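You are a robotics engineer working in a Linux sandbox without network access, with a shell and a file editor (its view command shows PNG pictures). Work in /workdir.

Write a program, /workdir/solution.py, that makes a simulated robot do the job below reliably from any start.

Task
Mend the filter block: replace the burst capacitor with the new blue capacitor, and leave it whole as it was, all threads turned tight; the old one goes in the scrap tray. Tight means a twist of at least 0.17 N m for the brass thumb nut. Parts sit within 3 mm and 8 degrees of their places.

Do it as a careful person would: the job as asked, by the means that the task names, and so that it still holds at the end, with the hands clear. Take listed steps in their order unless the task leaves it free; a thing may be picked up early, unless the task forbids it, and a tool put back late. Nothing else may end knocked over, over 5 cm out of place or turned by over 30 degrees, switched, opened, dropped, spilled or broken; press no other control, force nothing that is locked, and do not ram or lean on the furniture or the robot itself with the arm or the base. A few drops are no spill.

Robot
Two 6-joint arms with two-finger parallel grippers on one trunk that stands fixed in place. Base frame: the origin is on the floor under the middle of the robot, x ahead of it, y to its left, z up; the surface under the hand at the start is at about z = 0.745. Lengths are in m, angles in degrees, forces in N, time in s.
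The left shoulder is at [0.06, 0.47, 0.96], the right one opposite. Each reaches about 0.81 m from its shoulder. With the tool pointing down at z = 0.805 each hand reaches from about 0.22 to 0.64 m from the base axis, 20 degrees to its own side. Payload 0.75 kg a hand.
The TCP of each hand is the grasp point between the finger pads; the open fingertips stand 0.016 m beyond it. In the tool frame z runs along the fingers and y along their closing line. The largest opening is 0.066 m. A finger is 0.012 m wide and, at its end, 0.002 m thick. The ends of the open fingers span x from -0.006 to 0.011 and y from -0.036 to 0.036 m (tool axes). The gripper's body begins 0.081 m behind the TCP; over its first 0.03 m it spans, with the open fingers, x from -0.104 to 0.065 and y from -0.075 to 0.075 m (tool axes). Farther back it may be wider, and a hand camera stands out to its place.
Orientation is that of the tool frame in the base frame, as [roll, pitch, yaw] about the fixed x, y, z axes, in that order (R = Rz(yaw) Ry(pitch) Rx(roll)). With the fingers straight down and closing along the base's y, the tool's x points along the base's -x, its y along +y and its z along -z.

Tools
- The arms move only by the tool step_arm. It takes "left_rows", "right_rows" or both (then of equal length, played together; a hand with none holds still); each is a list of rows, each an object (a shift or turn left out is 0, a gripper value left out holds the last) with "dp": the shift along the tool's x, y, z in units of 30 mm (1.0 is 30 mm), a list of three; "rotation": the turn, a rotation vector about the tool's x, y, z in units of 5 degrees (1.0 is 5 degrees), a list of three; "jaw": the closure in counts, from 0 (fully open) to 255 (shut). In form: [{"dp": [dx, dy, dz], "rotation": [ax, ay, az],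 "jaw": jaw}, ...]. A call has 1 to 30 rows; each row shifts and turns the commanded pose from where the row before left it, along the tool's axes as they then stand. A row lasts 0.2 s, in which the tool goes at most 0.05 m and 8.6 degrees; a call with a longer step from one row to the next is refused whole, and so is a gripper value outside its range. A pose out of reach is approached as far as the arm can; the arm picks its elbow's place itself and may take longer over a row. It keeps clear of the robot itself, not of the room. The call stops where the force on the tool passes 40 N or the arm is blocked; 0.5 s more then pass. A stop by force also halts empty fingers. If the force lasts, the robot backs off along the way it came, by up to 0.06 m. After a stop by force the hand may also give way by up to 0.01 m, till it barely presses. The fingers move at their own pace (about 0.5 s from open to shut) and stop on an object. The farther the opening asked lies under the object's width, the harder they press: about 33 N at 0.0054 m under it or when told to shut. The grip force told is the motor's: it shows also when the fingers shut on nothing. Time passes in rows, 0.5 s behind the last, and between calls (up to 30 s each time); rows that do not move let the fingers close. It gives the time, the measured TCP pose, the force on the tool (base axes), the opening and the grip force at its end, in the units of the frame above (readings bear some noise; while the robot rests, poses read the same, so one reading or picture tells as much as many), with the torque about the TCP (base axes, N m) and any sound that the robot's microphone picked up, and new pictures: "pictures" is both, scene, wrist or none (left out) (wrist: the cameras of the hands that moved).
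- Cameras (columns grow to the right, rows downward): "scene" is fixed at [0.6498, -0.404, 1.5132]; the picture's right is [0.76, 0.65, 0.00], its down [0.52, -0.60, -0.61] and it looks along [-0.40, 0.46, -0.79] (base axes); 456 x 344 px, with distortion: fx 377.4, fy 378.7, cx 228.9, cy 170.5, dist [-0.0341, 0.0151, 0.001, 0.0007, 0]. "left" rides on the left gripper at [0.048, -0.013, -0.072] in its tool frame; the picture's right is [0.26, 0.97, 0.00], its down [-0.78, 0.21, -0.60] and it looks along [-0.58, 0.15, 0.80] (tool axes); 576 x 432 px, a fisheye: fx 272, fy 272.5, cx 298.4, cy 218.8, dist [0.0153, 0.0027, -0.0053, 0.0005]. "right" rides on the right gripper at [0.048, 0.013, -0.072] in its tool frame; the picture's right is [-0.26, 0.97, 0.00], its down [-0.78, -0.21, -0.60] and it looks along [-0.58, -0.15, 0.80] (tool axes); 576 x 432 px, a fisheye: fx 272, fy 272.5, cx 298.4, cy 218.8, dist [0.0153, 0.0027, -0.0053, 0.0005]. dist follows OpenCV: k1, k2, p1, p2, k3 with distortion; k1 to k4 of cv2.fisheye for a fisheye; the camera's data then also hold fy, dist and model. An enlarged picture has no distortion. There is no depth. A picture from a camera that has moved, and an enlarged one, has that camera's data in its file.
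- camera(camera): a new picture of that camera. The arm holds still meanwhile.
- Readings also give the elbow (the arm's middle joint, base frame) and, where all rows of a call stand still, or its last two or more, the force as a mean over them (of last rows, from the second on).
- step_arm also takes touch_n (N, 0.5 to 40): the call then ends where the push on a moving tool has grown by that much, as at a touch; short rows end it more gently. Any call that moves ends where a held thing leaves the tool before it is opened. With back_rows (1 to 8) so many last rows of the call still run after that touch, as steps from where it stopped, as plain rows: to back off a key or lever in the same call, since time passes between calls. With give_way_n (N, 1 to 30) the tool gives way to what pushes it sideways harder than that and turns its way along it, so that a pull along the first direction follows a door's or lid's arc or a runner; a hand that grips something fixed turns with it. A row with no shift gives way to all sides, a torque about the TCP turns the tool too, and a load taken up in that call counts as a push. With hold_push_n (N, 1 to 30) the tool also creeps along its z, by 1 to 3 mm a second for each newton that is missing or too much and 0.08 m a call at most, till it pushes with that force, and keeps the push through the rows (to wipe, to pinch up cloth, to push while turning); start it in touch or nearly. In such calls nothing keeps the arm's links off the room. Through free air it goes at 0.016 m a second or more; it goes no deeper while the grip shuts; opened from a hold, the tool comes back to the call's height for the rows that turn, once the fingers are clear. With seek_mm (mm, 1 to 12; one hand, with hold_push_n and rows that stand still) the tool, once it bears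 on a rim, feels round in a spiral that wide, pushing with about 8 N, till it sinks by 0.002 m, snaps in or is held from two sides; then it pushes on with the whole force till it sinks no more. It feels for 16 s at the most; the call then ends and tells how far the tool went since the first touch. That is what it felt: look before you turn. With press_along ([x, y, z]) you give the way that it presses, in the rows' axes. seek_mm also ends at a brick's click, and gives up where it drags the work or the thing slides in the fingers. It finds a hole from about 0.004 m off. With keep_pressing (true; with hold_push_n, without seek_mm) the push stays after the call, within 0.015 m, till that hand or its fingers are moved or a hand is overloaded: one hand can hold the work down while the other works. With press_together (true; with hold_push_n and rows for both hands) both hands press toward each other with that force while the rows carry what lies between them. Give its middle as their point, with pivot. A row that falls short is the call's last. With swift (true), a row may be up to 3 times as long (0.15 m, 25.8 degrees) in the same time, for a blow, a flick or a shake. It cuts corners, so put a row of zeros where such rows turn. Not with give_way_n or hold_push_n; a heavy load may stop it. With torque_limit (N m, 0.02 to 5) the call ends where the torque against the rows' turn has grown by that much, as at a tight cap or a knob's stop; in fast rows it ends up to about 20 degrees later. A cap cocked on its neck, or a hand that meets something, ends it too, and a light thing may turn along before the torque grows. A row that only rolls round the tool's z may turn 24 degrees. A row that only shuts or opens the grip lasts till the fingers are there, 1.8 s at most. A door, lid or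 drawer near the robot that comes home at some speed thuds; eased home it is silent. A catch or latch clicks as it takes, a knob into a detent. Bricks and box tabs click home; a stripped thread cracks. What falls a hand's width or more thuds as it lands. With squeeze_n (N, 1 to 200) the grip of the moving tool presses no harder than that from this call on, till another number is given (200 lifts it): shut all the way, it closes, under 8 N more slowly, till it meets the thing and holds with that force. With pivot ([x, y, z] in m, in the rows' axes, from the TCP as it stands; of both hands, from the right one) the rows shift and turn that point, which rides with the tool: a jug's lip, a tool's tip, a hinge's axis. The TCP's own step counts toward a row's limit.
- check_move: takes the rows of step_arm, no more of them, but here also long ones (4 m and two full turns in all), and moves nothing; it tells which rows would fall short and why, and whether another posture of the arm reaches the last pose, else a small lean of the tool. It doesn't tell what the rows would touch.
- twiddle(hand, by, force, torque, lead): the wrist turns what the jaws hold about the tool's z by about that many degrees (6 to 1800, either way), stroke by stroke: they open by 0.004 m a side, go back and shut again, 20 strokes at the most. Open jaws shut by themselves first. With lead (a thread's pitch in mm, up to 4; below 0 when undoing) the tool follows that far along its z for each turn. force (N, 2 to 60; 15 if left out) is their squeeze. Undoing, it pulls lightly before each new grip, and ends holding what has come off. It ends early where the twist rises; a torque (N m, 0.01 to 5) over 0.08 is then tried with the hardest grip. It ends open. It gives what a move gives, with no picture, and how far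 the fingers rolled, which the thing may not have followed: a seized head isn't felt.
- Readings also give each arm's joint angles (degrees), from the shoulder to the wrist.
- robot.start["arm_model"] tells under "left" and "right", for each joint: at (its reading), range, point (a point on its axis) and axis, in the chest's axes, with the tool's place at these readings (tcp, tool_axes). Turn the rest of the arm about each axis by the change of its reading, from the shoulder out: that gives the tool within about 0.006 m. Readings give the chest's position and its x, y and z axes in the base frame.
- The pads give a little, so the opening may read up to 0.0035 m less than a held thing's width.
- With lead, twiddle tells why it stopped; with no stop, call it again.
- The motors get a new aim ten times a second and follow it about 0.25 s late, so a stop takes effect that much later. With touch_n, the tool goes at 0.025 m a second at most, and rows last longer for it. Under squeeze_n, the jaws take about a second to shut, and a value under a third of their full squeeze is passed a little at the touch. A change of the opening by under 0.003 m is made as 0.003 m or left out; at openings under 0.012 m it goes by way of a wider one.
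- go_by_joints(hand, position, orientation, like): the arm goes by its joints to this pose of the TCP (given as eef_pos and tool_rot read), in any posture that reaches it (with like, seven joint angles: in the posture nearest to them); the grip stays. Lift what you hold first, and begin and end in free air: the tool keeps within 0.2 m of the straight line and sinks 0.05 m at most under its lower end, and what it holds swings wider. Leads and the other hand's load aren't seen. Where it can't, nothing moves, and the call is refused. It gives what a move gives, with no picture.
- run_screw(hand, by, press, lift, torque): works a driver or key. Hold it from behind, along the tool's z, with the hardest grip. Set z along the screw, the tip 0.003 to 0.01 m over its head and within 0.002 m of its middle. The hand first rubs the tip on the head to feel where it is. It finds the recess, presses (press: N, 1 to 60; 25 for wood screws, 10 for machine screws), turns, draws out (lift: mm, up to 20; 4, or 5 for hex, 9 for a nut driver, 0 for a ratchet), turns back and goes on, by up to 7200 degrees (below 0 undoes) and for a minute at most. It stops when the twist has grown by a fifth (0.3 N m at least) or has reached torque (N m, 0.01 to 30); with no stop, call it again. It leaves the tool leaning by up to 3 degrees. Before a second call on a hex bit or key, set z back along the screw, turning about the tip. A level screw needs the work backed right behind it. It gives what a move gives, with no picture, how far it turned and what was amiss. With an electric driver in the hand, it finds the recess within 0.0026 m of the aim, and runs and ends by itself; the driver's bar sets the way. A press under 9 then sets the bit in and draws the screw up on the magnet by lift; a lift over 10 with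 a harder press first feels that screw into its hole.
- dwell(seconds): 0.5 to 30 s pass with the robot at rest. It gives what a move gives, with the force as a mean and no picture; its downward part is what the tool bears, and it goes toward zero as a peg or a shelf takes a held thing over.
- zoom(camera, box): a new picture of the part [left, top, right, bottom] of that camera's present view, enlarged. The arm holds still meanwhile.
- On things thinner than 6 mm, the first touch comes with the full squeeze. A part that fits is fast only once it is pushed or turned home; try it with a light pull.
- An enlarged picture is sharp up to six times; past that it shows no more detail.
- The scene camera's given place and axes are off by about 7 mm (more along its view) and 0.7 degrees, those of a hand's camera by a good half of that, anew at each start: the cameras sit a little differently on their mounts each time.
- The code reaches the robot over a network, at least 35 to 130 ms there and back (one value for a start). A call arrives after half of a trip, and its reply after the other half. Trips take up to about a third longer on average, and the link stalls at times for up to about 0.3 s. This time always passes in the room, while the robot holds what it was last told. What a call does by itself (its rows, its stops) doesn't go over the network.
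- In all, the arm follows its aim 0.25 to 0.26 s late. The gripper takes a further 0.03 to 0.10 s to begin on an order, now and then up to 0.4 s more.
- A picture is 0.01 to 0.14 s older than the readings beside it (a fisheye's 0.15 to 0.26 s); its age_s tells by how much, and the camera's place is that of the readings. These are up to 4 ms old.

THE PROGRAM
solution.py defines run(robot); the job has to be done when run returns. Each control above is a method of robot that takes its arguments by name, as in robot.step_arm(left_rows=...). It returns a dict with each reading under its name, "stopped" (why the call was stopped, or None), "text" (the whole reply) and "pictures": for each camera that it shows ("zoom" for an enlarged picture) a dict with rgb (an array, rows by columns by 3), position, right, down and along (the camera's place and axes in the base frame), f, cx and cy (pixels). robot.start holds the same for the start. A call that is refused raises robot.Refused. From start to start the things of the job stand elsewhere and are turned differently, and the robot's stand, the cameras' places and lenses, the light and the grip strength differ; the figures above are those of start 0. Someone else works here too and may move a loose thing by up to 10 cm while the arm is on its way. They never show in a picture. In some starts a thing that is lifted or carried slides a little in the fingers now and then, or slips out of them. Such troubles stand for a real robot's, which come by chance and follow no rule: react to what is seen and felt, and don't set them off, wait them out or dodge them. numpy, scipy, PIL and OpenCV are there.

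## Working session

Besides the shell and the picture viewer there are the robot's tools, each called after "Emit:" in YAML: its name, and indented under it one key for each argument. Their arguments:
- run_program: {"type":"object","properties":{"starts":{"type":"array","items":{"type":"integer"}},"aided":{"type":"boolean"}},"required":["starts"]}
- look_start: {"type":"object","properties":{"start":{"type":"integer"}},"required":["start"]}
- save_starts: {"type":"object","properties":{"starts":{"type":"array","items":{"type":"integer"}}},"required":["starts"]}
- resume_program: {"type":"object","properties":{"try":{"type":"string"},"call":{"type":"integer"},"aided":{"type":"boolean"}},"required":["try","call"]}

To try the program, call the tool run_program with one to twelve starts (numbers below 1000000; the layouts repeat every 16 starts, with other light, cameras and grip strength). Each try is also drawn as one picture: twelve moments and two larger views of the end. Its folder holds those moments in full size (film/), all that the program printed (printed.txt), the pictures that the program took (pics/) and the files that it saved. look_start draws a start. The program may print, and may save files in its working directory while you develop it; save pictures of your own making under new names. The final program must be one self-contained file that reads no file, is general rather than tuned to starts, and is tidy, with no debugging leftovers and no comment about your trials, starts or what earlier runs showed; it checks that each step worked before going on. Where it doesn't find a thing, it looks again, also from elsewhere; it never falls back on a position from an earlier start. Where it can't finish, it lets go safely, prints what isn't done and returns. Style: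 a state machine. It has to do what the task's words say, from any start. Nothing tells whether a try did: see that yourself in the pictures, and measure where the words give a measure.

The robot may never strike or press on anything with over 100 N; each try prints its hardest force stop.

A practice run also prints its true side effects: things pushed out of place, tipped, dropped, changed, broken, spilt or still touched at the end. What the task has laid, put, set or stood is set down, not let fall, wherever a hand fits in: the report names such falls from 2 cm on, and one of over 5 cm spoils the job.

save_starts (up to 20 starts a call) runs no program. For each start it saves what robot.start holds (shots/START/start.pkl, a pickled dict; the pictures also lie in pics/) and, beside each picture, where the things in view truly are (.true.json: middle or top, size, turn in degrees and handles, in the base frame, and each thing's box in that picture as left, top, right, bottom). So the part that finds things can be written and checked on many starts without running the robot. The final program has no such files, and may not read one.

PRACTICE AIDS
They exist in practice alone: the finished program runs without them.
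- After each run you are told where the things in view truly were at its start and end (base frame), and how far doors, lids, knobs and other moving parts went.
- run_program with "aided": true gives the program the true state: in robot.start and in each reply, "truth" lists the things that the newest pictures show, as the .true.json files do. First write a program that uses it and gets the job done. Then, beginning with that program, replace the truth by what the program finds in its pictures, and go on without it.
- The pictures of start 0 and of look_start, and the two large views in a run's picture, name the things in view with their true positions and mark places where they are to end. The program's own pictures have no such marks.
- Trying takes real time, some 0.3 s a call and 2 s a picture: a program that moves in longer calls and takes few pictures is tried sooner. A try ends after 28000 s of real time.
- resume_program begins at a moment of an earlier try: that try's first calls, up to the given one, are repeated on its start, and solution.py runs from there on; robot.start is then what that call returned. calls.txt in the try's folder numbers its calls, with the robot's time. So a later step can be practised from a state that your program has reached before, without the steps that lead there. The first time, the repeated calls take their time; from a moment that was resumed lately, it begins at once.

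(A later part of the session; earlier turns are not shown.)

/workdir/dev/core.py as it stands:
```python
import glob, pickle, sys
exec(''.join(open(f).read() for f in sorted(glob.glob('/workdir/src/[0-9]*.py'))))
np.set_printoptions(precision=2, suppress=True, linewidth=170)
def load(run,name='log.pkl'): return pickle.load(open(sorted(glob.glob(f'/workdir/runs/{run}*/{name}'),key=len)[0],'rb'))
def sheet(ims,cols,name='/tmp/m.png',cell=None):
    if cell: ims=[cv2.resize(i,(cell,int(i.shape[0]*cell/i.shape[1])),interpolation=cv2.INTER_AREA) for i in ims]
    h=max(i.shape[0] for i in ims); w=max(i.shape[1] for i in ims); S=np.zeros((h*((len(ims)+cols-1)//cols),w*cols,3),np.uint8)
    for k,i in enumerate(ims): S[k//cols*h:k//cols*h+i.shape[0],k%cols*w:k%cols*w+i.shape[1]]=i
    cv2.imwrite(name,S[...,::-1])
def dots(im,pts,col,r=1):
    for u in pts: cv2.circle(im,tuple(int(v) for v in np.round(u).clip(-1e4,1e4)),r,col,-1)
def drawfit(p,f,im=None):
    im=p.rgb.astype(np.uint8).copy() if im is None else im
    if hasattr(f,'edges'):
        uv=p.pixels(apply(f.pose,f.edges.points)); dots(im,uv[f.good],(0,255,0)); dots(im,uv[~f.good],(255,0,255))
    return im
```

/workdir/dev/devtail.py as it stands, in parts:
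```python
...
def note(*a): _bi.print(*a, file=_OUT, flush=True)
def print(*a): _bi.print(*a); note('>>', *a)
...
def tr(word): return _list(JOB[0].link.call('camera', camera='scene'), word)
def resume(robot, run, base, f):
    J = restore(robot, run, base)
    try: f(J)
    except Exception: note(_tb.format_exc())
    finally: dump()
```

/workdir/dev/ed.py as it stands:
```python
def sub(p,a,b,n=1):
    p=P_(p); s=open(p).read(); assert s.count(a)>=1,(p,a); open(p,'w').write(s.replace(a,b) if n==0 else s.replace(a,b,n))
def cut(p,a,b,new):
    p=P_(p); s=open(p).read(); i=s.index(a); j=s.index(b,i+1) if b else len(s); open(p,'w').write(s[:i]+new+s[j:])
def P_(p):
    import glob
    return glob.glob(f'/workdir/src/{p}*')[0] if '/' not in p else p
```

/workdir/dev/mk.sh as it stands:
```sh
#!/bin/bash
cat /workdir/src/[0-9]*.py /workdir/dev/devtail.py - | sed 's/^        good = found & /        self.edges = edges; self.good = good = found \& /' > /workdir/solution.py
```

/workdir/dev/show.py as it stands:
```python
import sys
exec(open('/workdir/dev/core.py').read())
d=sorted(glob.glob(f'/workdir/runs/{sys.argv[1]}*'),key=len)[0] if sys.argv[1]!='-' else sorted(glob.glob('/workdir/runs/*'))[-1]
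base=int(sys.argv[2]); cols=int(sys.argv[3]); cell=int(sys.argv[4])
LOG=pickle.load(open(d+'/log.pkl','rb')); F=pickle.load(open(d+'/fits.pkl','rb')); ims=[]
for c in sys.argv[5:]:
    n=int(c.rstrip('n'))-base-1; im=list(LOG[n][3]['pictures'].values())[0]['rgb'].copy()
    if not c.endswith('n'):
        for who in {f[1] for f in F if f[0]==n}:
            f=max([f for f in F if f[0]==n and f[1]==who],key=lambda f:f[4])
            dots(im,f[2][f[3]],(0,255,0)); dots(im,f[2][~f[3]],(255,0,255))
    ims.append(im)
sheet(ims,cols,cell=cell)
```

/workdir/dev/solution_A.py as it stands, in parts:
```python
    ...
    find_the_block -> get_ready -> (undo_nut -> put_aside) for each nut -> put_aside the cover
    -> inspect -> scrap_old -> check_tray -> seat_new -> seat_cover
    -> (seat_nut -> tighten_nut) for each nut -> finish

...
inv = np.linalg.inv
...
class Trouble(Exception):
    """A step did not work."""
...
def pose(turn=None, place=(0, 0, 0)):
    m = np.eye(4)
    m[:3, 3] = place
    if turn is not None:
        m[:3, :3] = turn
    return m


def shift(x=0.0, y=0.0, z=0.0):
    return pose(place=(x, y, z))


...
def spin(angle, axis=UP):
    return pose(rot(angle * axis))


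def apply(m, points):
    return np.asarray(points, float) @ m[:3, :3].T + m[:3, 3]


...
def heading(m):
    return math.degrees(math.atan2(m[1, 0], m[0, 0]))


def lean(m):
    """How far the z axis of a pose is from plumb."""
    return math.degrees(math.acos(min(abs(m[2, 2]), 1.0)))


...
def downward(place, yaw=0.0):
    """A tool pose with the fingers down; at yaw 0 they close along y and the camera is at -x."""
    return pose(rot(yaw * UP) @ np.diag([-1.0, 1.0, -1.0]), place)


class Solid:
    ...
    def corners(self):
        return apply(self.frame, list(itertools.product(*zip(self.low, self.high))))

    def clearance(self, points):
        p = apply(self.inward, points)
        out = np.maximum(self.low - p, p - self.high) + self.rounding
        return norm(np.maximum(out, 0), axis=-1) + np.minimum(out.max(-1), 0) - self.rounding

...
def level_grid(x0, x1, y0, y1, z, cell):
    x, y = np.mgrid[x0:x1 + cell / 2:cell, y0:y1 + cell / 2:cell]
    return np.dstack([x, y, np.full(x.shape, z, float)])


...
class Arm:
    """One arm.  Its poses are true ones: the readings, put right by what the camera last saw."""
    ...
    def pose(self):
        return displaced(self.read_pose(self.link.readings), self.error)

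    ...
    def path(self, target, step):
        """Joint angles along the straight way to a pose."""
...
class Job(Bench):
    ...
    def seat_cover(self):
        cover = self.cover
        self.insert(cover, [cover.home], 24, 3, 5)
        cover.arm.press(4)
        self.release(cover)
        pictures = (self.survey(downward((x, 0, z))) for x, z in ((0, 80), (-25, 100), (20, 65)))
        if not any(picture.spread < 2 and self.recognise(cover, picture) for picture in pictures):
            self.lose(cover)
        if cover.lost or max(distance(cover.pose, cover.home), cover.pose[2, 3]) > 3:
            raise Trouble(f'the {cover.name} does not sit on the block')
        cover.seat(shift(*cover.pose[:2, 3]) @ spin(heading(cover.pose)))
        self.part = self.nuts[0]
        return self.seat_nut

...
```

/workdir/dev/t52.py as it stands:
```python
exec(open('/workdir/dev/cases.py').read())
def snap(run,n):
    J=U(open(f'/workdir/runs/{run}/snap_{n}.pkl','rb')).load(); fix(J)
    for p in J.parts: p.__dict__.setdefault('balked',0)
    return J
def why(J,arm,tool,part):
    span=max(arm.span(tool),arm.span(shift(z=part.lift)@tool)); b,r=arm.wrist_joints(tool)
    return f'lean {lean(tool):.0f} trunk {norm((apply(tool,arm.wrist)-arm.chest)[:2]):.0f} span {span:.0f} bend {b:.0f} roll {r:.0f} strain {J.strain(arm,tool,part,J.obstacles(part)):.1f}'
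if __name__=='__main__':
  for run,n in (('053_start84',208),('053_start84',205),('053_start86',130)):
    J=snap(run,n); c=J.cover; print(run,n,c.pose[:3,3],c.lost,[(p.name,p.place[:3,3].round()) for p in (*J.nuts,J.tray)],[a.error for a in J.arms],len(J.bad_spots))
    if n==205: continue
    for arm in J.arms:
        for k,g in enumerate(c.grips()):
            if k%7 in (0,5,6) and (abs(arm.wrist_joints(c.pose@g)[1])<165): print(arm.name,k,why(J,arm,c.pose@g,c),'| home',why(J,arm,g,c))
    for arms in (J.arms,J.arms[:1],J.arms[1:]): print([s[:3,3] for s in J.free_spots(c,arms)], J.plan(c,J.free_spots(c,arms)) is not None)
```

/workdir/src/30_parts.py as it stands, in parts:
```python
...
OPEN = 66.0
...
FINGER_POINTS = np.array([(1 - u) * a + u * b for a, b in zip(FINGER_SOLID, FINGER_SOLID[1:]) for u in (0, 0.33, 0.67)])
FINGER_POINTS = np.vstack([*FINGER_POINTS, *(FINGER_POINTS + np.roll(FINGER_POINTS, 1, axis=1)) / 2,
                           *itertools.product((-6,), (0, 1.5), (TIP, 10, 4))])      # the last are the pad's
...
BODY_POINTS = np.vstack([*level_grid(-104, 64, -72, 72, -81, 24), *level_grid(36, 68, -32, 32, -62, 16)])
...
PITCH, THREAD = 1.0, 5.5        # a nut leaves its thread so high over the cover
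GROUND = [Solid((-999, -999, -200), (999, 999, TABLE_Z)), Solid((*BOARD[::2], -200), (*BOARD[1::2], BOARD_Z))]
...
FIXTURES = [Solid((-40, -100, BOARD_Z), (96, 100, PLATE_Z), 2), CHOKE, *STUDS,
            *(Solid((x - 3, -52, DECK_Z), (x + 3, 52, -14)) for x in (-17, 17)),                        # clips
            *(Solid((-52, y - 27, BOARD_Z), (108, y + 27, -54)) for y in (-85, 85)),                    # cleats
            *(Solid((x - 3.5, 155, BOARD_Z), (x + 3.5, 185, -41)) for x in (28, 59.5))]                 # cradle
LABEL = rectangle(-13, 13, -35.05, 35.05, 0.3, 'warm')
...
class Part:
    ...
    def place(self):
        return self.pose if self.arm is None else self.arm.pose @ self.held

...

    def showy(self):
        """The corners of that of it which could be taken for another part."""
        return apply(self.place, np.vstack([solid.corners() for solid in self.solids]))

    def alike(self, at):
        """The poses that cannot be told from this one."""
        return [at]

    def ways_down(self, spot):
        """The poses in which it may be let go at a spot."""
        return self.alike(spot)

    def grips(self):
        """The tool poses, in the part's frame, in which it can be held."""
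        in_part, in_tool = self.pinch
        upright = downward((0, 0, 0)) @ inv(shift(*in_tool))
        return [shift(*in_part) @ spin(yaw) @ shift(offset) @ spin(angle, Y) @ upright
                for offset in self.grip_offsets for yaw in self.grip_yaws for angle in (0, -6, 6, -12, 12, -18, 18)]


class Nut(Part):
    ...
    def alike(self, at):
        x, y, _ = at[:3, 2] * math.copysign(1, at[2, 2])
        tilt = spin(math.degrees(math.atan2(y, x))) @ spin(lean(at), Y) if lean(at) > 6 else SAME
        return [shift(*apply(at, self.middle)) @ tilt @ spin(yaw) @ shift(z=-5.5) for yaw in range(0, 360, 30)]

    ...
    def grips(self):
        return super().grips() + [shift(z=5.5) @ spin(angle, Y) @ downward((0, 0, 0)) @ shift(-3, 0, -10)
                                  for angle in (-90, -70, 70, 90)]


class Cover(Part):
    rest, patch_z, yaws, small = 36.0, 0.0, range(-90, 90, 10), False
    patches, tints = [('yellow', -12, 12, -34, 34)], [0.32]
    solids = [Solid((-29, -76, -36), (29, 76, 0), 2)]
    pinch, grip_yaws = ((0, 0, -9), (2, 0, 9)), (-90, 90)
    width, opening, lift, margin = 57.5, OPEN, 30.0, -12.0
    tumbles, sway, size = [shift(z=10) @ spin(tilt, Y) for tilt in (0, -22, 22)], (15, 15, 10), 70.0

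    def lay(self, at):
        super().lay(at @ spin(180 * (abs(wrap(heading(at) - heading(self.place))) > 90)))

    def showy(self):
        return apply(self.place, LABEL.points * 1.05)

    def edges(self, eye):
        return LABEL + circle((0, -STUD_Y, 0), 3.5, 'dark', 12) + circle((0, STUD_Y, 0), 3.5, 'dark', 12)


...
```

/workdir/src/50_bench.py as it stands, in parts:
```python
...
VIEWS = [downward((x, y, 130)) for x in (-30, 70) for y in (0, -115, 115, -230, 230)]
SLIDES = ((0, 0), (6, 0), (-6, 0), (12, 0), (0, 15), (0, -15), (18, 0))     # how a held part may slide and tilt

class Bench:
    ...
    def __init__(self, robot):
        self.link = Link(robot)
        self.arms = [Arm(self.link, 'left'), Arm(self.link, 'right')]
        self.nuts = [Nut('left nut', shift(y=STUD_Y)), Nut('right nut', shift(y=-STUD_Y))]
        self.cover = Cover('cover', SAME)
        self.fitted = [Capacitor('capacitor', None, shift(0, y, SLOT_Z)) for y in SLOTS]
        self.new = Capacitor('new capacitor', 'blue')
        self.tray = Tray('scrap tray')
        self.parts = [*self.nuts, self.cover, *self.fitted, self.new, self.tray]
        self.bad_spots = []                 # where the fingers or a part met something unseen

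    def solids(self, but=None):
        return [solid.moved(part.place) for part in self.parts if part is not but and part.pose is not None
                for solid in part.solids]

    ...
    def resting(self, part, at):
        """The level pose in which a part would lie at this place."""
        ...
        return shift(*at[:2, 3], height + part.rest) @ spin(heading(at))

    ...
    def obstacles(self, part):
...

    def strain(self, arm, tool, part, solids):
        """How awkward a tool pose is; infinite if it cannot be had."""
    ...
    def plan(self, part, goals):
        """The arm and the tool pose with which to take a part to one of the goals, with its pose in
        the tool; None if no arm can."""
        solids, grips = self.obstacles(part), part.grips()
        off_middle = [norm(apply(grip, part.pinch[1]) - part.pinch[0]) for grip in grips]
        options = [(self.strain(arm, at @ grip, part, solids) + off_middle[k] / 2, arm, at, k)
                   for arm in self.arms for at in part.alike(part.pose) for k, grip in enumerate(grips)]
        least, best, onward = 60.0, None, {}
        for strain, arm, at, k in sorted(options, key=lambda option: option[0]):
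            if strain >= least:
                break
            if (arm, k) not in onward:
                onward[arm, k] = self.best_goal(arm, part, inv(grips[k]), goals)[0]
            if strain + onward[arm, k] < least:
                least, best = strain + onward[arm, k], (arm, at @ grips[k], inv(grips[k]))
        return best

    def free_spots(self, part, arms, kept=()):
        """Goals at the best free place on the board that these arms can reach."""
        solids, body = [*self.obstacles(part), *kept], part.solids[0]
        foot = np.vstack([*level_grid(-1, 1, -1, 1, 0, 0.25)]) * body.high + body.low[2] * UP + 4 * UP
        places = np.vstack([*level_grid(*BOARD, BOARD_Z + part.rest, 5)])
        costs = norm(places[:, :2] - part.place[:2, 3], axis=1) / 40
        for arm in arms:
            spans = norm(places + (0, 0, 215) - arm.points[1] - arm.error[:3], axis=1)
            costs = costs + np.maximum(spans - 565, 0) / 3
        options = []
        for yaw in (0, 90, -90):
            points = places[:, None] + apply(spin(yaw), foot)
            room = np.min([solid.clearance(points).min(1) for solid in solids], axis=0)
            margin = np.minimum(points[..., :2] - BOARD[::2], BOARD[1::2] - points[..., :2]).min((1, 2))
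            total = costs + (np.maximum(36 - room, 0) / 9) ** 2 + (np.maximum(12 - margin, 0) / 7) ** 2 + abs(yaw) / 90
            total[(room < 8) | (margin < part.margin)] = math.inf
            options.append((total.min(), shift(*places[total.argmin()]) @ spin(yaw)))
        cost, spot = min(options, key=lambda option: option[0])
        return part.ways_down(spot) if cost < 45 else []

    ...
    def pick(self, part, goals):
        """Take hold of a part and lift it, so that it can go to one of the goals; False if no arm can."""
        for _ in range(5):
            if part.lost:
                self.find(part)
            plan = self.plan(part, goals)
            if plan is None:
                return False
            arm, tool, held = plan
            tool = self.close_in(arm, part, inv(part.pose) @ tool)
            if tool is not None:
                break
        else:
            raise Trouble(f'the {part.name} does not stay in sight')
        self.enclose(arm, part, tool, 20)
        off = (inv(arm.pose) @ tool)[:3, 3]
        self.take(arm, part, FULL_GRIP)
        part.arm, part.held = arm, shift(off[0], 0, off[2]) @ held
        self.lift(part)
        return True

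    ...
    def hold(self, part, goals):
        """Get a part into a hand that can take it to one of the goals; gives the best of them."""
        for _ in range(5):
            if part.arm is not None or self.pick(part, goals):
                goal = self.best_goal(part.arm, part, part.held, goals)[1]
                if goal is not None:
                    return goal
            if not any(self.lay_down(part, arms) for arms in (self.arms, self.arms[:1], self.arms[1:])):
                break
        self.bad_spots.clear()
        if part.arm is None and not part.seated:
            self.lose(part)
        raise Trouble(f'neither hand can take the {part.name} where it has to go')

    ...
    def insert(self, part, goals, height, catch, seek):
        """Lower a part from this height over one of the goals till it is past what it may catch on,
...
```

```bash
cd /workdir; cat > dev/t53.py <<'E'
__name__='x'; exec(open('/workdir/dev/t52.py').read())
J=snap('053_start84',208); c=J.cover; arm=J.arms[1]; tool=c.pose@c.grips()[7]
finger=FINGER_POINTS+[0,c.opening/2,0]; pts=apply(tool,np.vstack([finger,finger*[1,-1,1]]))
for s in (*GROUND,*J.obstacles(c)):
    d=s.clearance(pts); b=s.clearance(apply(tool,BODY_POINTS))
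    if d.min()<12 or b.min()<20: print(s.corners().min(0),s.corners().max(0),d.min(),pts[d.argmin()],b.min())
print([(p.name,p.place[:3,3],heading(p.place)) for p in J.parts])
E
python3 dev/t53.py; grep -E "recognise scrap" runs/053_start84/trace.txt | cut -c1-200
```

```text
[ -38.41 -181.6   -56.35] [  81.9  -176.36  -29.88] 10.036722129122817 [ -40.8  -191.11  -35.  ] 85.86246951624773
[ -38.58 -276.39  -56.44] [ -33.09 -176.36  -31.29] -0.08147662182994253 [ -38.34 -207.94  -34.4 ] 68.5734276171448
[ -38.33 -276.58  -56.44] [  81.9  -176.36  -50.88] 11.66266650913842 [ -40.8  -191.11  -41.  ] 89.54622474372555
[('left nut', array([-77.97,  20.91, -61.  ]), -29.87063079917223), ('right nut', array([-77.12, -28.91, -61.  ]), 29.965538526757943), ('cover', array([ -75.31, -199.1 ,  -25.  ]), -0.028154499900680485), ('capacitor', array([  0., -38., -21.]), 0.0), ('burst capacitor', array([  -3.38, -240.62,  -41.76]), 29.696216580612962), ('capacitor', array([  0.,  38., -21.]), 0.0), ('new capacitor', array([  0.,   0., -21.]), 0.0), ('scrap tray', array([  21.76, -226.47,  -51.66]), 89.89487145645586)]
    recognise scrap tray True share 0.98 of 7 [  21.96 -223.77  -55.22] yaw 90 lean 0.8 <scrap t [23, -225, -49] -90.0 0>
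    recognise scrap tray True share 0.94 of 1 [  21.41 -226.41  -52.76] yaw 90 lean 0.3 <scrap t [24, -225, -49] -90.0 0>
    recognise scrap tray True share 0.98 of 1 [  21.76 -226.47  -51.66] yaw 90 lean 0.7 <scrap t [24, -225, -49] -90.0 0>
```

```bash
cd /workdir; cat > dev/t54.py <<'E'
# planner-only test of drop poses.  usage: t54.py kind n
__name__='x'; exec(open('/workdir/dev/t52.py').read())
import copy,re,os,collections
from multiprocessing import Pool
def snaps(run):
    out=collections.defaultdict(list)
    for l in open(f'/workdir/runs/{run}/trace.txt'):
        if l.startswith('=='): w=l.split(); out[w[1]].append(int(w[-1]))
    return out
RUNS={}
for d in sorted(glob.glob('/workdir/runs/05[03]_*'))+sorted(glob.glob('/workdir/runs/041_*'))[::-1]:
    r=os.path.basename(d); s=snaps(r)
    if 'recover' not in s and 'finish' in s: RUNS.setdefault(int(r.split('start')[1])%16,r)
class Sim(Job):
    def find(s,part): part.lay(s.true); part.tumbled=lean(s.true)>6
    def close_in(s,arm,part,grip): s.log.append(round(s.strain(arm,part.pose@grip,part,s.obstacles(part)))); return part.pose@grip
    def enclose(s,arm,part,tool,h): arm.fake=tool
    def take(s,*a): pass
    def lift(s,part): part.seated=False
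    def set_down(s,part,goal): s.log.append(('down',round(s.strain(part.arm,goal@inv(part.held),part,s.obstacles(part))))); part.lay(s.resting(part,goal)); s.true=part.pose
Arm.pose=property(lambda s:s.fake)
def prepare(run,state,k):
    J=snap(run,snaps(run)[state][k]); J.__class__=Sim; J.log=[]; J.__dict__.setdefault('daring',60.0)
    for a in J.arms: a.fake=a.home
    return J
def attempt(J,part,at,goals):
    J.true=at; part.lay(at); part.tumbled=lean(at)>6
    for k in range(7):
        try: J.hold(part,goals()); return k
        except Trouble: pass
    return None
def clear(J,part,at,least=-1.0):
    pts=np.vstack([apply(at,np.vstack([*level_grid(-1,1,-1,1,0,0.25)])*part.solids[0].high*(0.7 if isinstance(part,Nut) else 1,0.7 if isinstance(part,Nut) else 1,1)+(0,0,z)) for z in (part.solids[0].low[2]+3,part.solids[0].high[2]-3)])
    return min(s.clearance(pts).min() for s in (*FIXTURES,*J.solids(part)))>least
def one(arg):
    lay,kind,n=arg; run=RUNS[lay]; rng=np.random.default_rng(lay); out=[]
    base=prepare(run,*{'cover':('seat_cover',0),'nut':('seat_nut',0),'new':('seat_new',0)}[kind])
    part={'cover':base.cover,'nut':base.nuts[0],'new':base.new}[kind]; start=part.pose
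    poses=[start]
    if kind=='cover':
        poses+=[shift(s*17,4,9)@spin(s*25,Y) for s in (1,-1)]+[shift(0,s*10,12)@spin(s*10,X) for s in (1,-1)]+[shift(45,0,35)@spin(-10,Y)]
    while len(poses)<n:
        u=rng.uniform(); at=shift(*(u*start[:2,3]+rng.normal(0,25,2)+(1-u)*np.array([0,rng.choice([-64,64])*(kind=='nut')])))@spin(rng.normal(0,8) if kind=='cover' else rng.uniform(0,360))
        at=base.resting(part,at)
        if clear(base,part,at) and -97<at[0,3]: poses.append(at)
    for at in poses:
        J=copy.deepcopy(base); part={'cover':J.cover,'nut':J.nuts[0],'new':J.new}[kind]
        goals={'cover':lambda:[part.home],'nut':lambda:part.alike(part.home@shift(z=THREAD)),'new':lambda:part.alike(J.slot)}[kind]
        r=attempt(J,part,at,goals); out.append((r,at,J.log))
    return lay,out
kind,n=sys.argv[1],int(sys.argv[2]); tot=collections.Counter()
for lay,out in Pool(2).imap(one,[(l,kind,n) for l in sorted(RUNS)]):
    tot.update(r for r,_,_ in out)
    print(lay,'first',out[0][2],' '.join(f'{"FAIL" if r is None else r}{at[:3,3].round().astype(int).tolist()}y{heading(at):.0f}l{lean(at):.0f}'.replace(' ','') for r,at,log in out if r!=0))
print(tot)
E
time timeout 570 python3 dev/t54.py cover 14
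```

```text
Traceback (most recent call last):
  File "/workdir/dev/t54.py", line 52, in <module>
    for lay,out in Pool(2).imap(one,[(l,kind,n) for l in sorted(RUNS)]):
                   ~~~~~~~~~~~~^^^^^^^^^^^^^^^^^^^^^^^^^^^^^^^^^^^^^^^^
_pickle.PicklingError: Can't pickle <function one at 0x7f7b73cda2a0>: import of module 'x' failed

real	0m0.634s
user	0m0.705s
sys	0m0.094s
```

```bash
cd /workdir; sed -i "s/^if __name__=='__main__':/if 't52' in sys.argv[0]:/" dev/t52.py; sed -i "s/^__name__='x'; //" dev/t53.py dev/t54.py; export OMP_NUM_THREADS=1 OPENBLAS_NUM_THREADS=1; time timeout 570 python3 dev/t54.py cover 14
```

```text
0 first [1] FAIL[17,4,9]y0l25
1 first [1] FAIL[17,4,9]y0l25
2 first [0] FAIL[17,4,9]y0l25
3 first [1] FAIL[17,4,9]y0l25 FAIL[-27,49,-2]y-1l0
4 first [41] FAIL[17,4,9]y0l25 FAIL[20,-28,-2]y-1l0
5 first [0] FAIL[17,4,9]y0l25
6 first [0] FAIL[17,4,9]y0l25
7 first [4] FAIL[17,4,9]y0l25 FAIL[22,-15,-2]y1l0
8 first [0] FAIL[17,4,9]y0l25
9 first [1] FAIL[17,4,9]y0l25multiprocessing.pool.RemoteTraceback: 
"""
Traceback (most recent call last):
  File "/workdir/dev/t54.py", line 49, in one
    r=attempt(J,part,at,goals); out.append((r,at,J.log))
  File "/workdir/dev/t54.py", line 29, in attempt
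    try: J.hold(part,goals()); return k
         ~~~~~~^^^^^^^^^^^^^^
  File "<string>", line 1342, in hold
  File "<string>", line 1275, in pick
  File "<string>", line 1211, in plan
  File "<string>", line 1184, in strain
AttributeError: 'Arm' object has no attribute 'chest'
"""

The above exception was the direct cause of the following exception:

Traceback (most recent call last):
  File "/workdir/dev/t54.py", line 52, in <module>
    for lay,out in Pool(2).imap(one,[(l,kind,n) for l in sorted(RUNS)]):
                   ~~~~~~~~~~~~^^^^^^^^^^^^^^^^^^^^^^^^^^^^^^^^^^^^^^^^
AttributeError: 'Arm' object has no attribute 'chest'

real	8m3.131s
user	13m57.302s
sys	1m48.038s
```

```bash
cd /workdir; sed -i 's/^    for a in J.arms: a.fake=a.home/    for a in J.arms: a.fake=a.home; a.__dict__.setdefault("chest",apply(inv(J.link.origin),1000*np.array(J.link.start["chest position"])))/' dev/t54.py; cat > dev/t53.py <<'E'
exec(open('/workdir/dev/t52.py').read())
for run,n in (('053_start86',130),('053_start208',None)):
  if n is None: n=[int(l.split()[-1]) for l in open(f'/workdir/runs/{run}/trace.txt') if l.startswith('== seat_cover')][0]
  J=snap(run,n); c=J.cover; arm=J.arms[0]; c.pose=shift(16.6,4.3,9)@spin(24.6,Y)
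  for m in (0,-12,-20):
   for ang in (0,18,30):
    at=c.pose@shift(z=-9)@spin(m,Y)@shift(z=9)
    tool=at@shift(0,0,-9)@spin(-90)@spin(ang,Y)@downward((0,0,0))@inv(shift(2,0,9))
    finger=FINGER_POINTS+[0,c.opening/2,0]; pts=apply(tool,np.vstack([finger,finger*[1,-1,1]]))
    d=[(s.clearance(pts).min(),s.corners().min(0).round(),pts[s.clearance(pts).argmin()].round(),s.clearance(apply(tool,BODY_POINTS)).min().round()) for s in (*GROUND,*J.obstacles(c))]
    print(m,ang,why(J,arm,tool,c),min(d,key=lambda x:x[0]),min(x[3] for x in d))
E
python3 dev/t53.py; python3 dev/show.py 053_start86 0 2 420 128 129
```

```text
0 0 lean 25 trunk 534 span 647 bend 112 roll -42 strain inf (np.float64(-5.038296883252869), array([ 57., -30., -40.]), array([62., -3.,  0.]), np.float64(47.0)) 47.0
0 18 lean 30 trunk 531 span 687 bend 123 roll -44 strain inf (np.float64(-5.017508764576988), array([ 57., -30., -40.]), array([62.,  1.,  0.]), np.float64(46.0)) 46.0
0 30 lean 38 trunk 529 span 709 bend 130 roll -47 strain inf (np.float64(-7.578092170859733), array([ 57., -30., -40.]), array([ 65., -16.,  -2.]), np.float64(41.0)) 41.0
-12 0 lean 13 trunk 493 span 620 bend 104 roll -42 strain inf (np.float64(0.3221609907611622), array([ 57., -30., -40.]), array([57., -2.,  4.]), np.float64(58.0)) 58.0
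-12 18 lean 22 trunk 492 span 662 bend 116 roll -42 strain inf (np.float64(0.29243304111022894), array([ 57., -30., -40.]), array([57.,  3.,  4.]), np.float64(59.0)) 59.0
-12 30 lean 32 trunk 494 span 688 bend 124 roll -44 strain inf (np.float64(-1.723109340813945), array([ 57., -30., -40.]), array([ 60., -12.,   4.]), np.float64(55.0)) 49.0
-20 0 lean 5 trunk 464 span 600 bend 96 roll -41 strain inf (np.float64(4.235568843655749), array([ 57., -30., -40.]), array([53., 14.,  4.]), np.float64(64.0)) 61.0
-20 18 lean 19 trunk 465 span 645 bend 112 roll -40 strain inf (np.float64(2.2891755963114147), array([ 57., -30., -40.]), array([56., -6.,  8.]), np.float64(69.0)) 60.0
-20 30 lean 30 trunk 469 span 673 bend 120 roll -41 strain inf (np.float64(1.6395547635253038), array([ 57., -30., -40.]), array([55., -8.,  5.]), np.float64(64.0)) 48.0
0 0 lean 25 trunk 468 span 609 bend 110 roll -38 strain inf (np.float64(-5.038296883252869), array([ 57., -30., -40.]), array([62., -3.,  0.]), np.float64(47.0)) 47.0
0 18 lean 30 trunk 465 span 651 bend 122 roll -39 strain inf (np.float64(-5.017508764576988), array([ 57., -30., -40.]), array([62.,  1.,  0.]), np.float64(46.0)) 46.0
0 30 lean 38 trunk 463 span 676 bend 130 roll -42 strain inf (np.float64(-7.578092170859733), array([ 57., -30., -40.]), array([ 65., -16.,  -2.]), np.float64(41.0)) 41.0
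-12 0 lean 13 trunk 426 span 582 bend 87 roll -40 strain 53.7 (np.float64(0.3221609907611622), array([ 57., -30., -40.]), array([57., -2.,  4.]), np.float64(58.0)) 58.0
-12 18 lean 22 trunk 426 span 627 bend 117 roll -37 strain inf (np.float64(0.29243304111022894), array([ 57., -30., -40.]), array([57.,  3.,  4.]), np.float64(59.0)) 59.0
-12 30 lean 32 trunk 428 span 655 bend 124 roll -39 strain inf (np.float64(-1.723109340813945), array([ 57., -30., -40.]), array([ 60., -12.,   4.]), np.float64(55.0)) 49.0
-20 0 lean 5 trunk 398 span 563 bend 78 roll -37 strain 1.5 (np.float64(4.235568843655749), array([ 57., -30., -40.]), array([53., 14.,  4.]), np.float64(64.0)) 61.0
-20 18 lean 19 trunk 399 span 611 bend 113 roll -35 strain inf (np.float64(2.2891755963114147), array([ 57., -30., -40.]), array([56., -6.,  8.]), np.float64(69.0)) 60.0
-20 30 lean 30 trunk 404 span 641 bend 121 roll -36 strain inf (np.float64(1.6395547635253038), array([ 57., -30., -40.]), array([55., -8.,  5.]), np.float64(64.0)) 48.0
```

View /tmp/m.png

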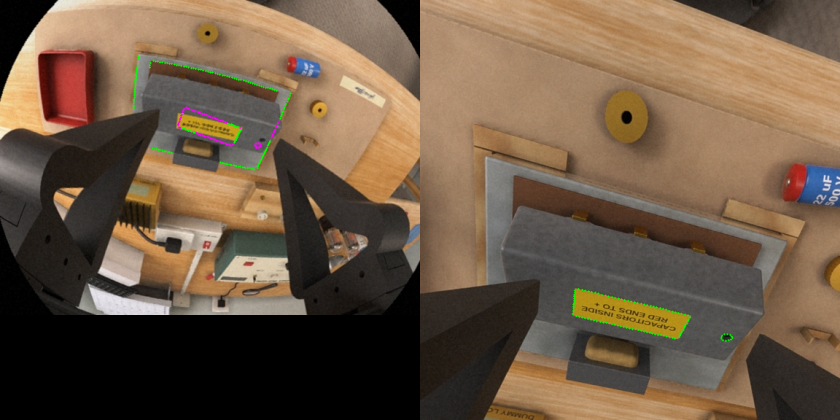

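```bash
cd /workdir; python3 - <<'E'
exec(open('/workdir/dev/ed.py').read())
sub('30','''    def ways_down(self, spot):
        """The poses in which it may be let go at a spot."""
''','''    def ways_up(self):
        """The poses in which it may be taken to lie when it is gripped, each with how far that is off."""
        return [(at, 0) for at in self.alike(self.pose)]

    def ways_down(self, spot):
        """The poses in which it may be let go at a spot."""
''')
sub('30','''    def showy(self):
        return apply(self.place, LABEL.points * 1.05)
''','''    def showy(self):
        return apply(self.place, LABEL.points * 1.05)

    def ways_up(self):
        """One that lies tilted may be gripped more upright; the closing fingers then right it."""
        pinch = shift(*self.pinch[0])
        ways = [(self.pose @ pinch @ spin(turn, Y) @ inv(pinch), abs(turn)) for turn in (0, -10, 10, -17, 17)]
        return [(at, off) for at, off in ways if lean(at) <= lean(self.pose) - 0.8 * off]
''')
sub('30','57.5, OPEN, 30.0, -12.0','57.5, OPEN, 30.0, -17.0')
sub('50','''        options = [(self.strain(arm, at @ grip, part, solids) + off_middle[k] / 2, arm, at, k)
                   for arm in self.arms for at in part.alike(part.pose) for k, grip in enumerate(grips)]
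        least, best, onward = 60.0, None, {}
''','''        options = [(self.strain(arm, at @ grip, part, solids) + off_middle[k] / 2 + off, arm, at, k)
                   for arm in self.arms for at, off in part.ways_up() for k, grip in enumerate(grips)]
        least, best, onward = self.bearable, None, {}
''')
sub('50','''        self.bad_spots = []                 # where''','''        self.bearable = STRAIN              # the strain that a plan may have; more when there is no other way
        self.bad_spots = []                 # where''')
sub('50','''SLIDES = (''','''STRAIN = 60.0                   # about that of a finger that grazes something
SLIDES = (''')
sub('50','''        part.arm, part.held = arm, shift(off[0], 0, off[2]) @ held
        self.lift(part)
''','''        part.arm, part.held, self.bearable = arm, shift(off[0], 0, off[2]) @ held, STRAIN
        self.lift(part)
''')
sub('50','''        self.bad_spots.clear()
''','''        self.bad_spots.clear()
        self.bearable = min(4 * self.bearable, 16 * STRAIN)
''')
sub('50','''            total = costs + (np.maximum(36 - room, 0) / 9) ** 2 + (np.maximum(12 - margin, 0) / 7) ** 2 + abs(yaw) / 90
''','''            total = costs + abs(yaw) / 90 + sum((np.maximum(wanted - had, 0) / unit) ** 2 for had, wanted, unit in
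                                                ((room, 36, 9), (room, 14, 2), (margin, 12, 7)))
''')
E
dev/mk.sh <<'E'
def run(robot):
    def f(J):
        J.bearable = STRAIN
        for p in J.parts: p.balked = 0
        s = J.put_aside
        for _ in range(6):
            try: s = s()
            except Trouble as t: print(t); J.interrupted = s; s = J.recover
            note(tr('cover'))
            if s == J.inspect: break
    resume(robot, '053_start86', 126, f)
E
grep -n "^==" runs/053_start86/trace.txt | head -9 | tail -3; sed -i 's/J.__dict__.setdefault(.daring.,60.0)/J.bearable=STRAIN/; s/for k in range(7)/for k in range(3)/' dev/t54.py
```

```text
134:== recover at call 125
135:== put_aside at call 126
141:== recover at call 129
```

Emit:
resume_program:
  try: "053_start86"
  call: 126
  aided: true

```text
start 86: the program ran to its end; ended at 323 s after 29 calls; force stops 0; side effects: none; picture: runs/054_start86/film.png
truly, at the start (base frame, m): grey filter cover middle [0.425, 0.03, 0.8], turned -90.0 degrees; blue capacitor middle [0.35, 0.137, 0.768], turned -171.0 degrees; brass thumb nut middle [0.425, 0.094, 0.823], turned -90.0 degrees; brass thumb nut middle [0.425, -0.034, 0.823], turned -90.0 degrees; scrap tray top [0.448, -0.195, 0.761], turned -90.0 degrees; filter block middle [0.453, 0.03, 0.793], turned -90.0 degrees; filter board middle [0.438, 0.03, 0.761], turned -90.0 degrees; blackened fuse middle [0.587, 0.215, 0.779], turned -90.0 degrees; spare preamp valve middle [0.635, 0.245, 0.798], turned -90.0 degrees; scrap tray middle [0.448, -0.195, 0.769], turned -90.0 degrees; valve rack middle [0.615, 0.3, 0.756], turned -90.0 degrees; spare rectifier valve middle [0.63, 0.36, 0.815], turned -90.0 degrees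; speaker plug middle [0.578, -0.17, 0.752], turned -177.0 degrees; test button middle [0.767, 0.205, 0.822], slid to -0.0 (shut 0.0, open 0.002); dummy load middle [0.658, -0.09, 0.781], turned -90.0 degrees; bench outlet switch middle [0.759, 0.1, 0.784], turned to -12.0 degrees (shut -12.0, open 12.0)
truly, at the end (base frame, m): grey filter cover middle [0.421, 0.276, 0.775], turned 0.0 degrees; blue capacitor middle [0.424, 0.068, 0.797], turned -90.0 degrees; blue capacitor middle [0.35, 0.137, 0.768], turned -171.0 degrees; blue capacitor middle [0.424, -0.008, 0.797], turned -90.0 degrees; brass thumb nut middle [0.398, 0.189, 0.762], turned 173.0 degrees; brass thumb nut middle [0.346, 0.007, 0.762], turned 143.0 degrees; burst capacitor middle [0.424, 0.03, 0.797], turned -90.0 degrees; scrap tray top [0.448, -0.195, 0.761], turned -90.0 degrees; blackened fuse middle [0.587, 0.215, 0.779], turned -90.0 degrees; valve rack middle [0.615, 0.3, 0.756], turned -90.0 degrees; spare preamp valve middle [0.635, 0.245, 0.798], turned -90.0 degrees; filter block middle [0.452, 0.03, 0.793], turned -90.0 degrees; filter board middle [0.438, 0.03, 0.761], turned -90.0 degrees; scrap tray middle [0.448, -0.195, 0.769], turned -90.0 degrees; valve tester middle [0.82, 0.295, 0.782], turned -90.0 degrees; speaker lead middle [0.624, -0.315, 0.748]
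truly, parts that move: test button slides from 0 (shut) to 2 (open) mm: -0 at the start, -0 to -0 on the way, -0 at the end; bench outlet switch turns from -12 (shut) to 12 (open) degrees: -12 at the start, -12 to -12 on the way, -12 at the end; valve type knob turns from -50 (shut) to 100 (open) degrees: -0 at the start, -0 to -0 on the way, -0 at the end; valve tester switch turns from -12 (shut) to 12 (open) degrees: -12 at the start, -12 to -12 on the way, -12 at the end
```

```bash
cd /workdir; sed -E 's/ +/ /g; s/np.float64//g' runs/054_start86/trace.txt | cut -c1-190 | sed -n '3,32p'; export OMP_NUM_THREADS=1 OPENBLAS_NUM_THREADS=1; (python3 dev/t54.py cover 14 > /tmp/cover.txt 2>&1; python3 dev/t54.py nut 25 > /tmp/nut.txt 2>&1; python3 dev/t54.py new 14 > /tmp/new.txt 2>&1) > /dev/null 2>&1 &
```

```text
 look #128 share 0.83 of 1 spread 1.45 err [ 7.62 -11.69 1.3 -1.18 -0.65 2.44]
 examine #129 cover at [-4. 3. -2.] True share 0.97 of 2 0s [16.7 4.16 8.86] axis [ 0.42 -0. 0.91] <grey fi [9, 4, -7] -90.0 25>
 recognise cover True no fit [16.7 4.16 8.86] yaw 0 lean 24.6 <grey fi [9, 4, -7] -90.0 25>
 #130 t=288 l play/cross n=17 p=[19.5 9.7 56.9] tilt=[-7.5 -5.8] j=134 sp=594 F=[-3.1, 3.2, 0.2] tw=-0.04 gap=65.3 
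 look #131 share 0.91 of 1 spread 1.71 err [ 6.67 -10.92 1.78 -1.1 -0.49 2.64]
 examine #132 cover at [17. 4. 22.] True share 0.97 of 1 0s [16.49 3.44 9.44] axis [0.42 0. 0.91] <grey fi [9, 4, -7] -90.0 25>
 recognise cover True no fit [16.49 3.44 9.44] yaw 0 lean 24.8 <grey fi [9, 4, -7] -90.0 25>
 #133 t=289 l play/cross n=3 p=[19.1 9.6 34.5] tilt=[-7.3 -6.2] j=134 sp=589 F=[5.3, -4.2, 0.2] tw=0.04 gap=65.3 
 look #134 no fit spread inf err [ 6.83 -11.23 1.31 -1.11 -0.49 2.43]
 examine #135 cover at [16. 3. 22.] True share 0.90 of 1 0s [16.28 3.33 8.67] axis [0.42 0. 0.91] <grey fi [9, 4, -7] -90.0 25>
 recognise cover True no fit [16.28 3.33 8.67] yaw -0 lean 25.1 <grey fi [9, 4, -7] -90.0 25>
 #136 t=291 l play/enclose n=3 p=[17. 6.8 33.1] tilt=[-7.8 -6.9] j=132 sp=589 F=[3.9, -3.2, 0.0] tw=0.03 gap=65.3 
 #137 t=292 l play/enclose n=3 p=[14.7 9.6 23.9] tilt=[-8.3 -6.5] j=132 sp=586 F=[6.3, -4.9, 0.2] tw=0.02 gap=65.3 
 #138 t=293 l play/enclose n=3 p=[16.8 8.4 33.4] tilt=[-7.9 -6.5] j=133 sp=589 F=[-2.7, 1.5, -1.3] tw=-0.03 gap=65.3 
 #139 t=296 l play/enclose n=10 touch=8 p=[15.3 6. 17.4] tilt=[-7.4 -6.8] j=133 sp=585 F=[-3.1, 3.3, 0.4] tw=-0.05 gap=65.3 
 #140 t=297 l play/enclose n=4 touch=8 p=[13.9 4.9 11.2] tilt=[-8.1 -6.3] j=133 sp=587 F=[-5.0, 5.3, -0.5] tw=0.07 gap=65.3 
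 #141 t=298 l play/enclose n=2 touch=8 p=[13. 5.7 9.3] tilt=[-8. -6.3] j=133 sp=586 F=[3.8, -5.4, 0.3] tw=0.04 gap=65.7 
 #142 t=300 l grip/take n=1 squee=200 p=[11.8 5.3 10.1] tilt=[-8. -6.3] j=132 sp=585 F=[-0.6, -2.0, 1.0] tw=0.13 gap=61.1 
 #143 t=303 l play/lift n=14 p=[12.2 7. 36.8] tilt=[-8.3 -5.6] j=133 sp=590 F=[1.0, -0.5, -3.6] tw=-0.04 gap=60.4 
 #144 t=304 l play/lift n=3 p=[11.6 7.4 43. ] tilt=[-8.4 -5.5] j=134 sp=591 F=[1.0, -1.8, -3.7] tw=-0.03 gap=60.4 
 #145 t=305 l play/cross n=2 p=[12.6 6.3 66. ] tilt=[-6.6 -7.6] j=133 sp=587 F=[5.1, -6.2, -1.9] tw=0.05 gap=60.1 
 #146 t=312 l play/cross n=30 p=[ -1. 184.2 68.1] tilt=[ 2.7 -2.9] j=-74 sp=450 F=[3.5, -2.4, -3.4] tw=0.04 gap=60.1 
 #147 t=315 l play/cross n=11 p=[ -5. 248.9 68.6] tilt=[ 6.4 -1. ] j=-151 sp=406 F=[1.6, -2.2, -2.2] tw=0.03 gap=60.1 
 #148 t=316 l play/cross n=6 p=[ -4.3 250.8 -0.6] tilt=[ 6. -0.] j=-149 sp=393 F=[-0.6, 0.1, 0.1] tw=-0.02 gap=60.1 
 look #149 share 0.77 of 1 spread 2.30 err [ 4.44 -11.57 0.67 -0.83 -0.64 2.46]
 regard #150 cover True share 0.56 of 35 held [ 2.61 -1.86 1.37] change [ 0.26 -1.86 1.34 -0.59 -0.39 -0.18] place [ -3.8 252.36 -2.51] <grey fi [-3, 250, -21] 0.0 13>
 #151 t=319 l play/set_down n=3 p=[ -6. 249.6 -9.9] tilt=[6. 0.1] j=-149 sp=393 F=[-0.8, 1.0, -0.5] tw=-0.03 gap=60.1 
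 #152 t=321 l play/set_down n=18 touch=4 p=[ -6.1 249.2 -17.8] tilt=[5.9 0.1] j=-149 sp=392 F=[-1.7, -0.5, 0.2] tw=-0.05 gap=60.1 stopped in row 7 
 #153 t=322 l grip/release n=1 p=[ -6.6 248.6 -17.8] tilt=[5.9 0.1] j=-149 sp=392 F=[0.4, -0.3, 0.5] tw=-0.02 gap=66.0 
 #154 t=323 l play/release n=4 p=[-11.6 249.3 4.3] tilt=[5.4 0.3] j=-149 sp=392 F=[-0.1, 0.5, -1.8] tw=-0.00 gap=66.0 
```

```bash
cd /workdir; grep -h "play/lift" runs/0[345]*/trace.txt | grep -oE "gap=[0-9.]+" | cut -d= -f2 | awk '$1>50' | sort -n | uniq -c | awk '{printf "%s:%s ",$2,$1}'; sleep 420; echo; cat /tmp/cover.txt
```

```text
57.2:6 57.3:45 57.4:81 57.5:55 60.4:2 
0 first [1] 
1 first [1] 
2 first [0] 
3 first [1] 2[-27,49,-2]y-1l0
4 first [41] 2[20,-28,-2]y-1l0
5 first [0] 
6 first [0] 
7 first [4] 2[22,-15,-2]y1l0
8 first [0] 
9 first [1] 
10 first [0] 
11 first [1] 
12 first [14] 1[-66,-194,-25]y4l0
13 first [1] 
14 first [0] 
15 first [0] 
Counter({0: 220, 2: 3, 1: 1})
```

```bash
cd /workdir; python3 - <<'E'
exec(open('/workdir/dev/ed.py').read())
sub('60','''        cover = self.cover
        self.insert(cover, [cover.home], 24, 3, 5)
''','''        cover = self.cover
        self.hold(cover, [cover.home])
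        if cover.arm.gap > cover.width + 1.5:
            raise Trouble(f'the {cover.name} is askew in the fingers')
        self.insert(cover, [cover.home], 24, 3, 5)
''')
E
sleep 500; cat /tmp/nut.txt /tmp/new.txt
```

```text
0 first [0] 1[-56,50,-61]y81l0
1 first [0] 1[-53,-38,-61]y28l0
2 first [0] 
3 first [0] 
4 first [0] 2[-52,42,-61]y115l0
5 first [0] 
6 first [0] 
7 first [0] 
8 first [0] 
9 first [0] 
10 first [0] 
11 first [0] 
12 first [0] 
13 first [0] 
14 first [0] 
15 first [0] 2[-50,43,-61]y165l0 1[-70,-8,-61]y-122l0
Counter({0: 395, 1: 3, 2: 2})
0 first [1] 2[123,242,-62]y-60l0
1 first [0] 2[1,174,-50]y-98l0
2 first [1, ('down', 4), 0] 
3 first [1] 
4 first [1] 
5 first [0] 
6 first [0] 1[-39,25,-26]y108l0
7 first [21] 
8 first [1] 1[-21,67,-26]y54l0
9 first [0] 
10 first [1] 
11 first [0] 1[-36,8,-26]y88l0
12 first [1] 
13 first [1] 
14 first [1] 
15 first [0] 
Counter({0: 219, 1: 3, 2: 2})
```

```bash
cd /workdir; grep -n "askew" src/60_job.py; pgrep -af t54 | head; cat /tmp/nut.txt | tail -1; tail -1 /tmp/new.txt; ls runs | tail -3; diff <(cat dev/solution_A.py) <(cat src/[0-9]*.py) | grep -c '^[<>]'
```

```text
210:            raise Trouble(f'the {cover.name} is askew in the fingers')
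Counter({0: 395, 1: 3, 2: 2})
Counter({0: 219, 1: 3, 2: 2})
053_start88
053_start93
054_start86
73
```

```bash
cd /workdir; awk 'length>120{print FILENAME": "FNR": "length}' src/*.py; dev/mk.sh </dev/null; python3 -m py_compile solution.py && echo ok
```

```text
ok
```

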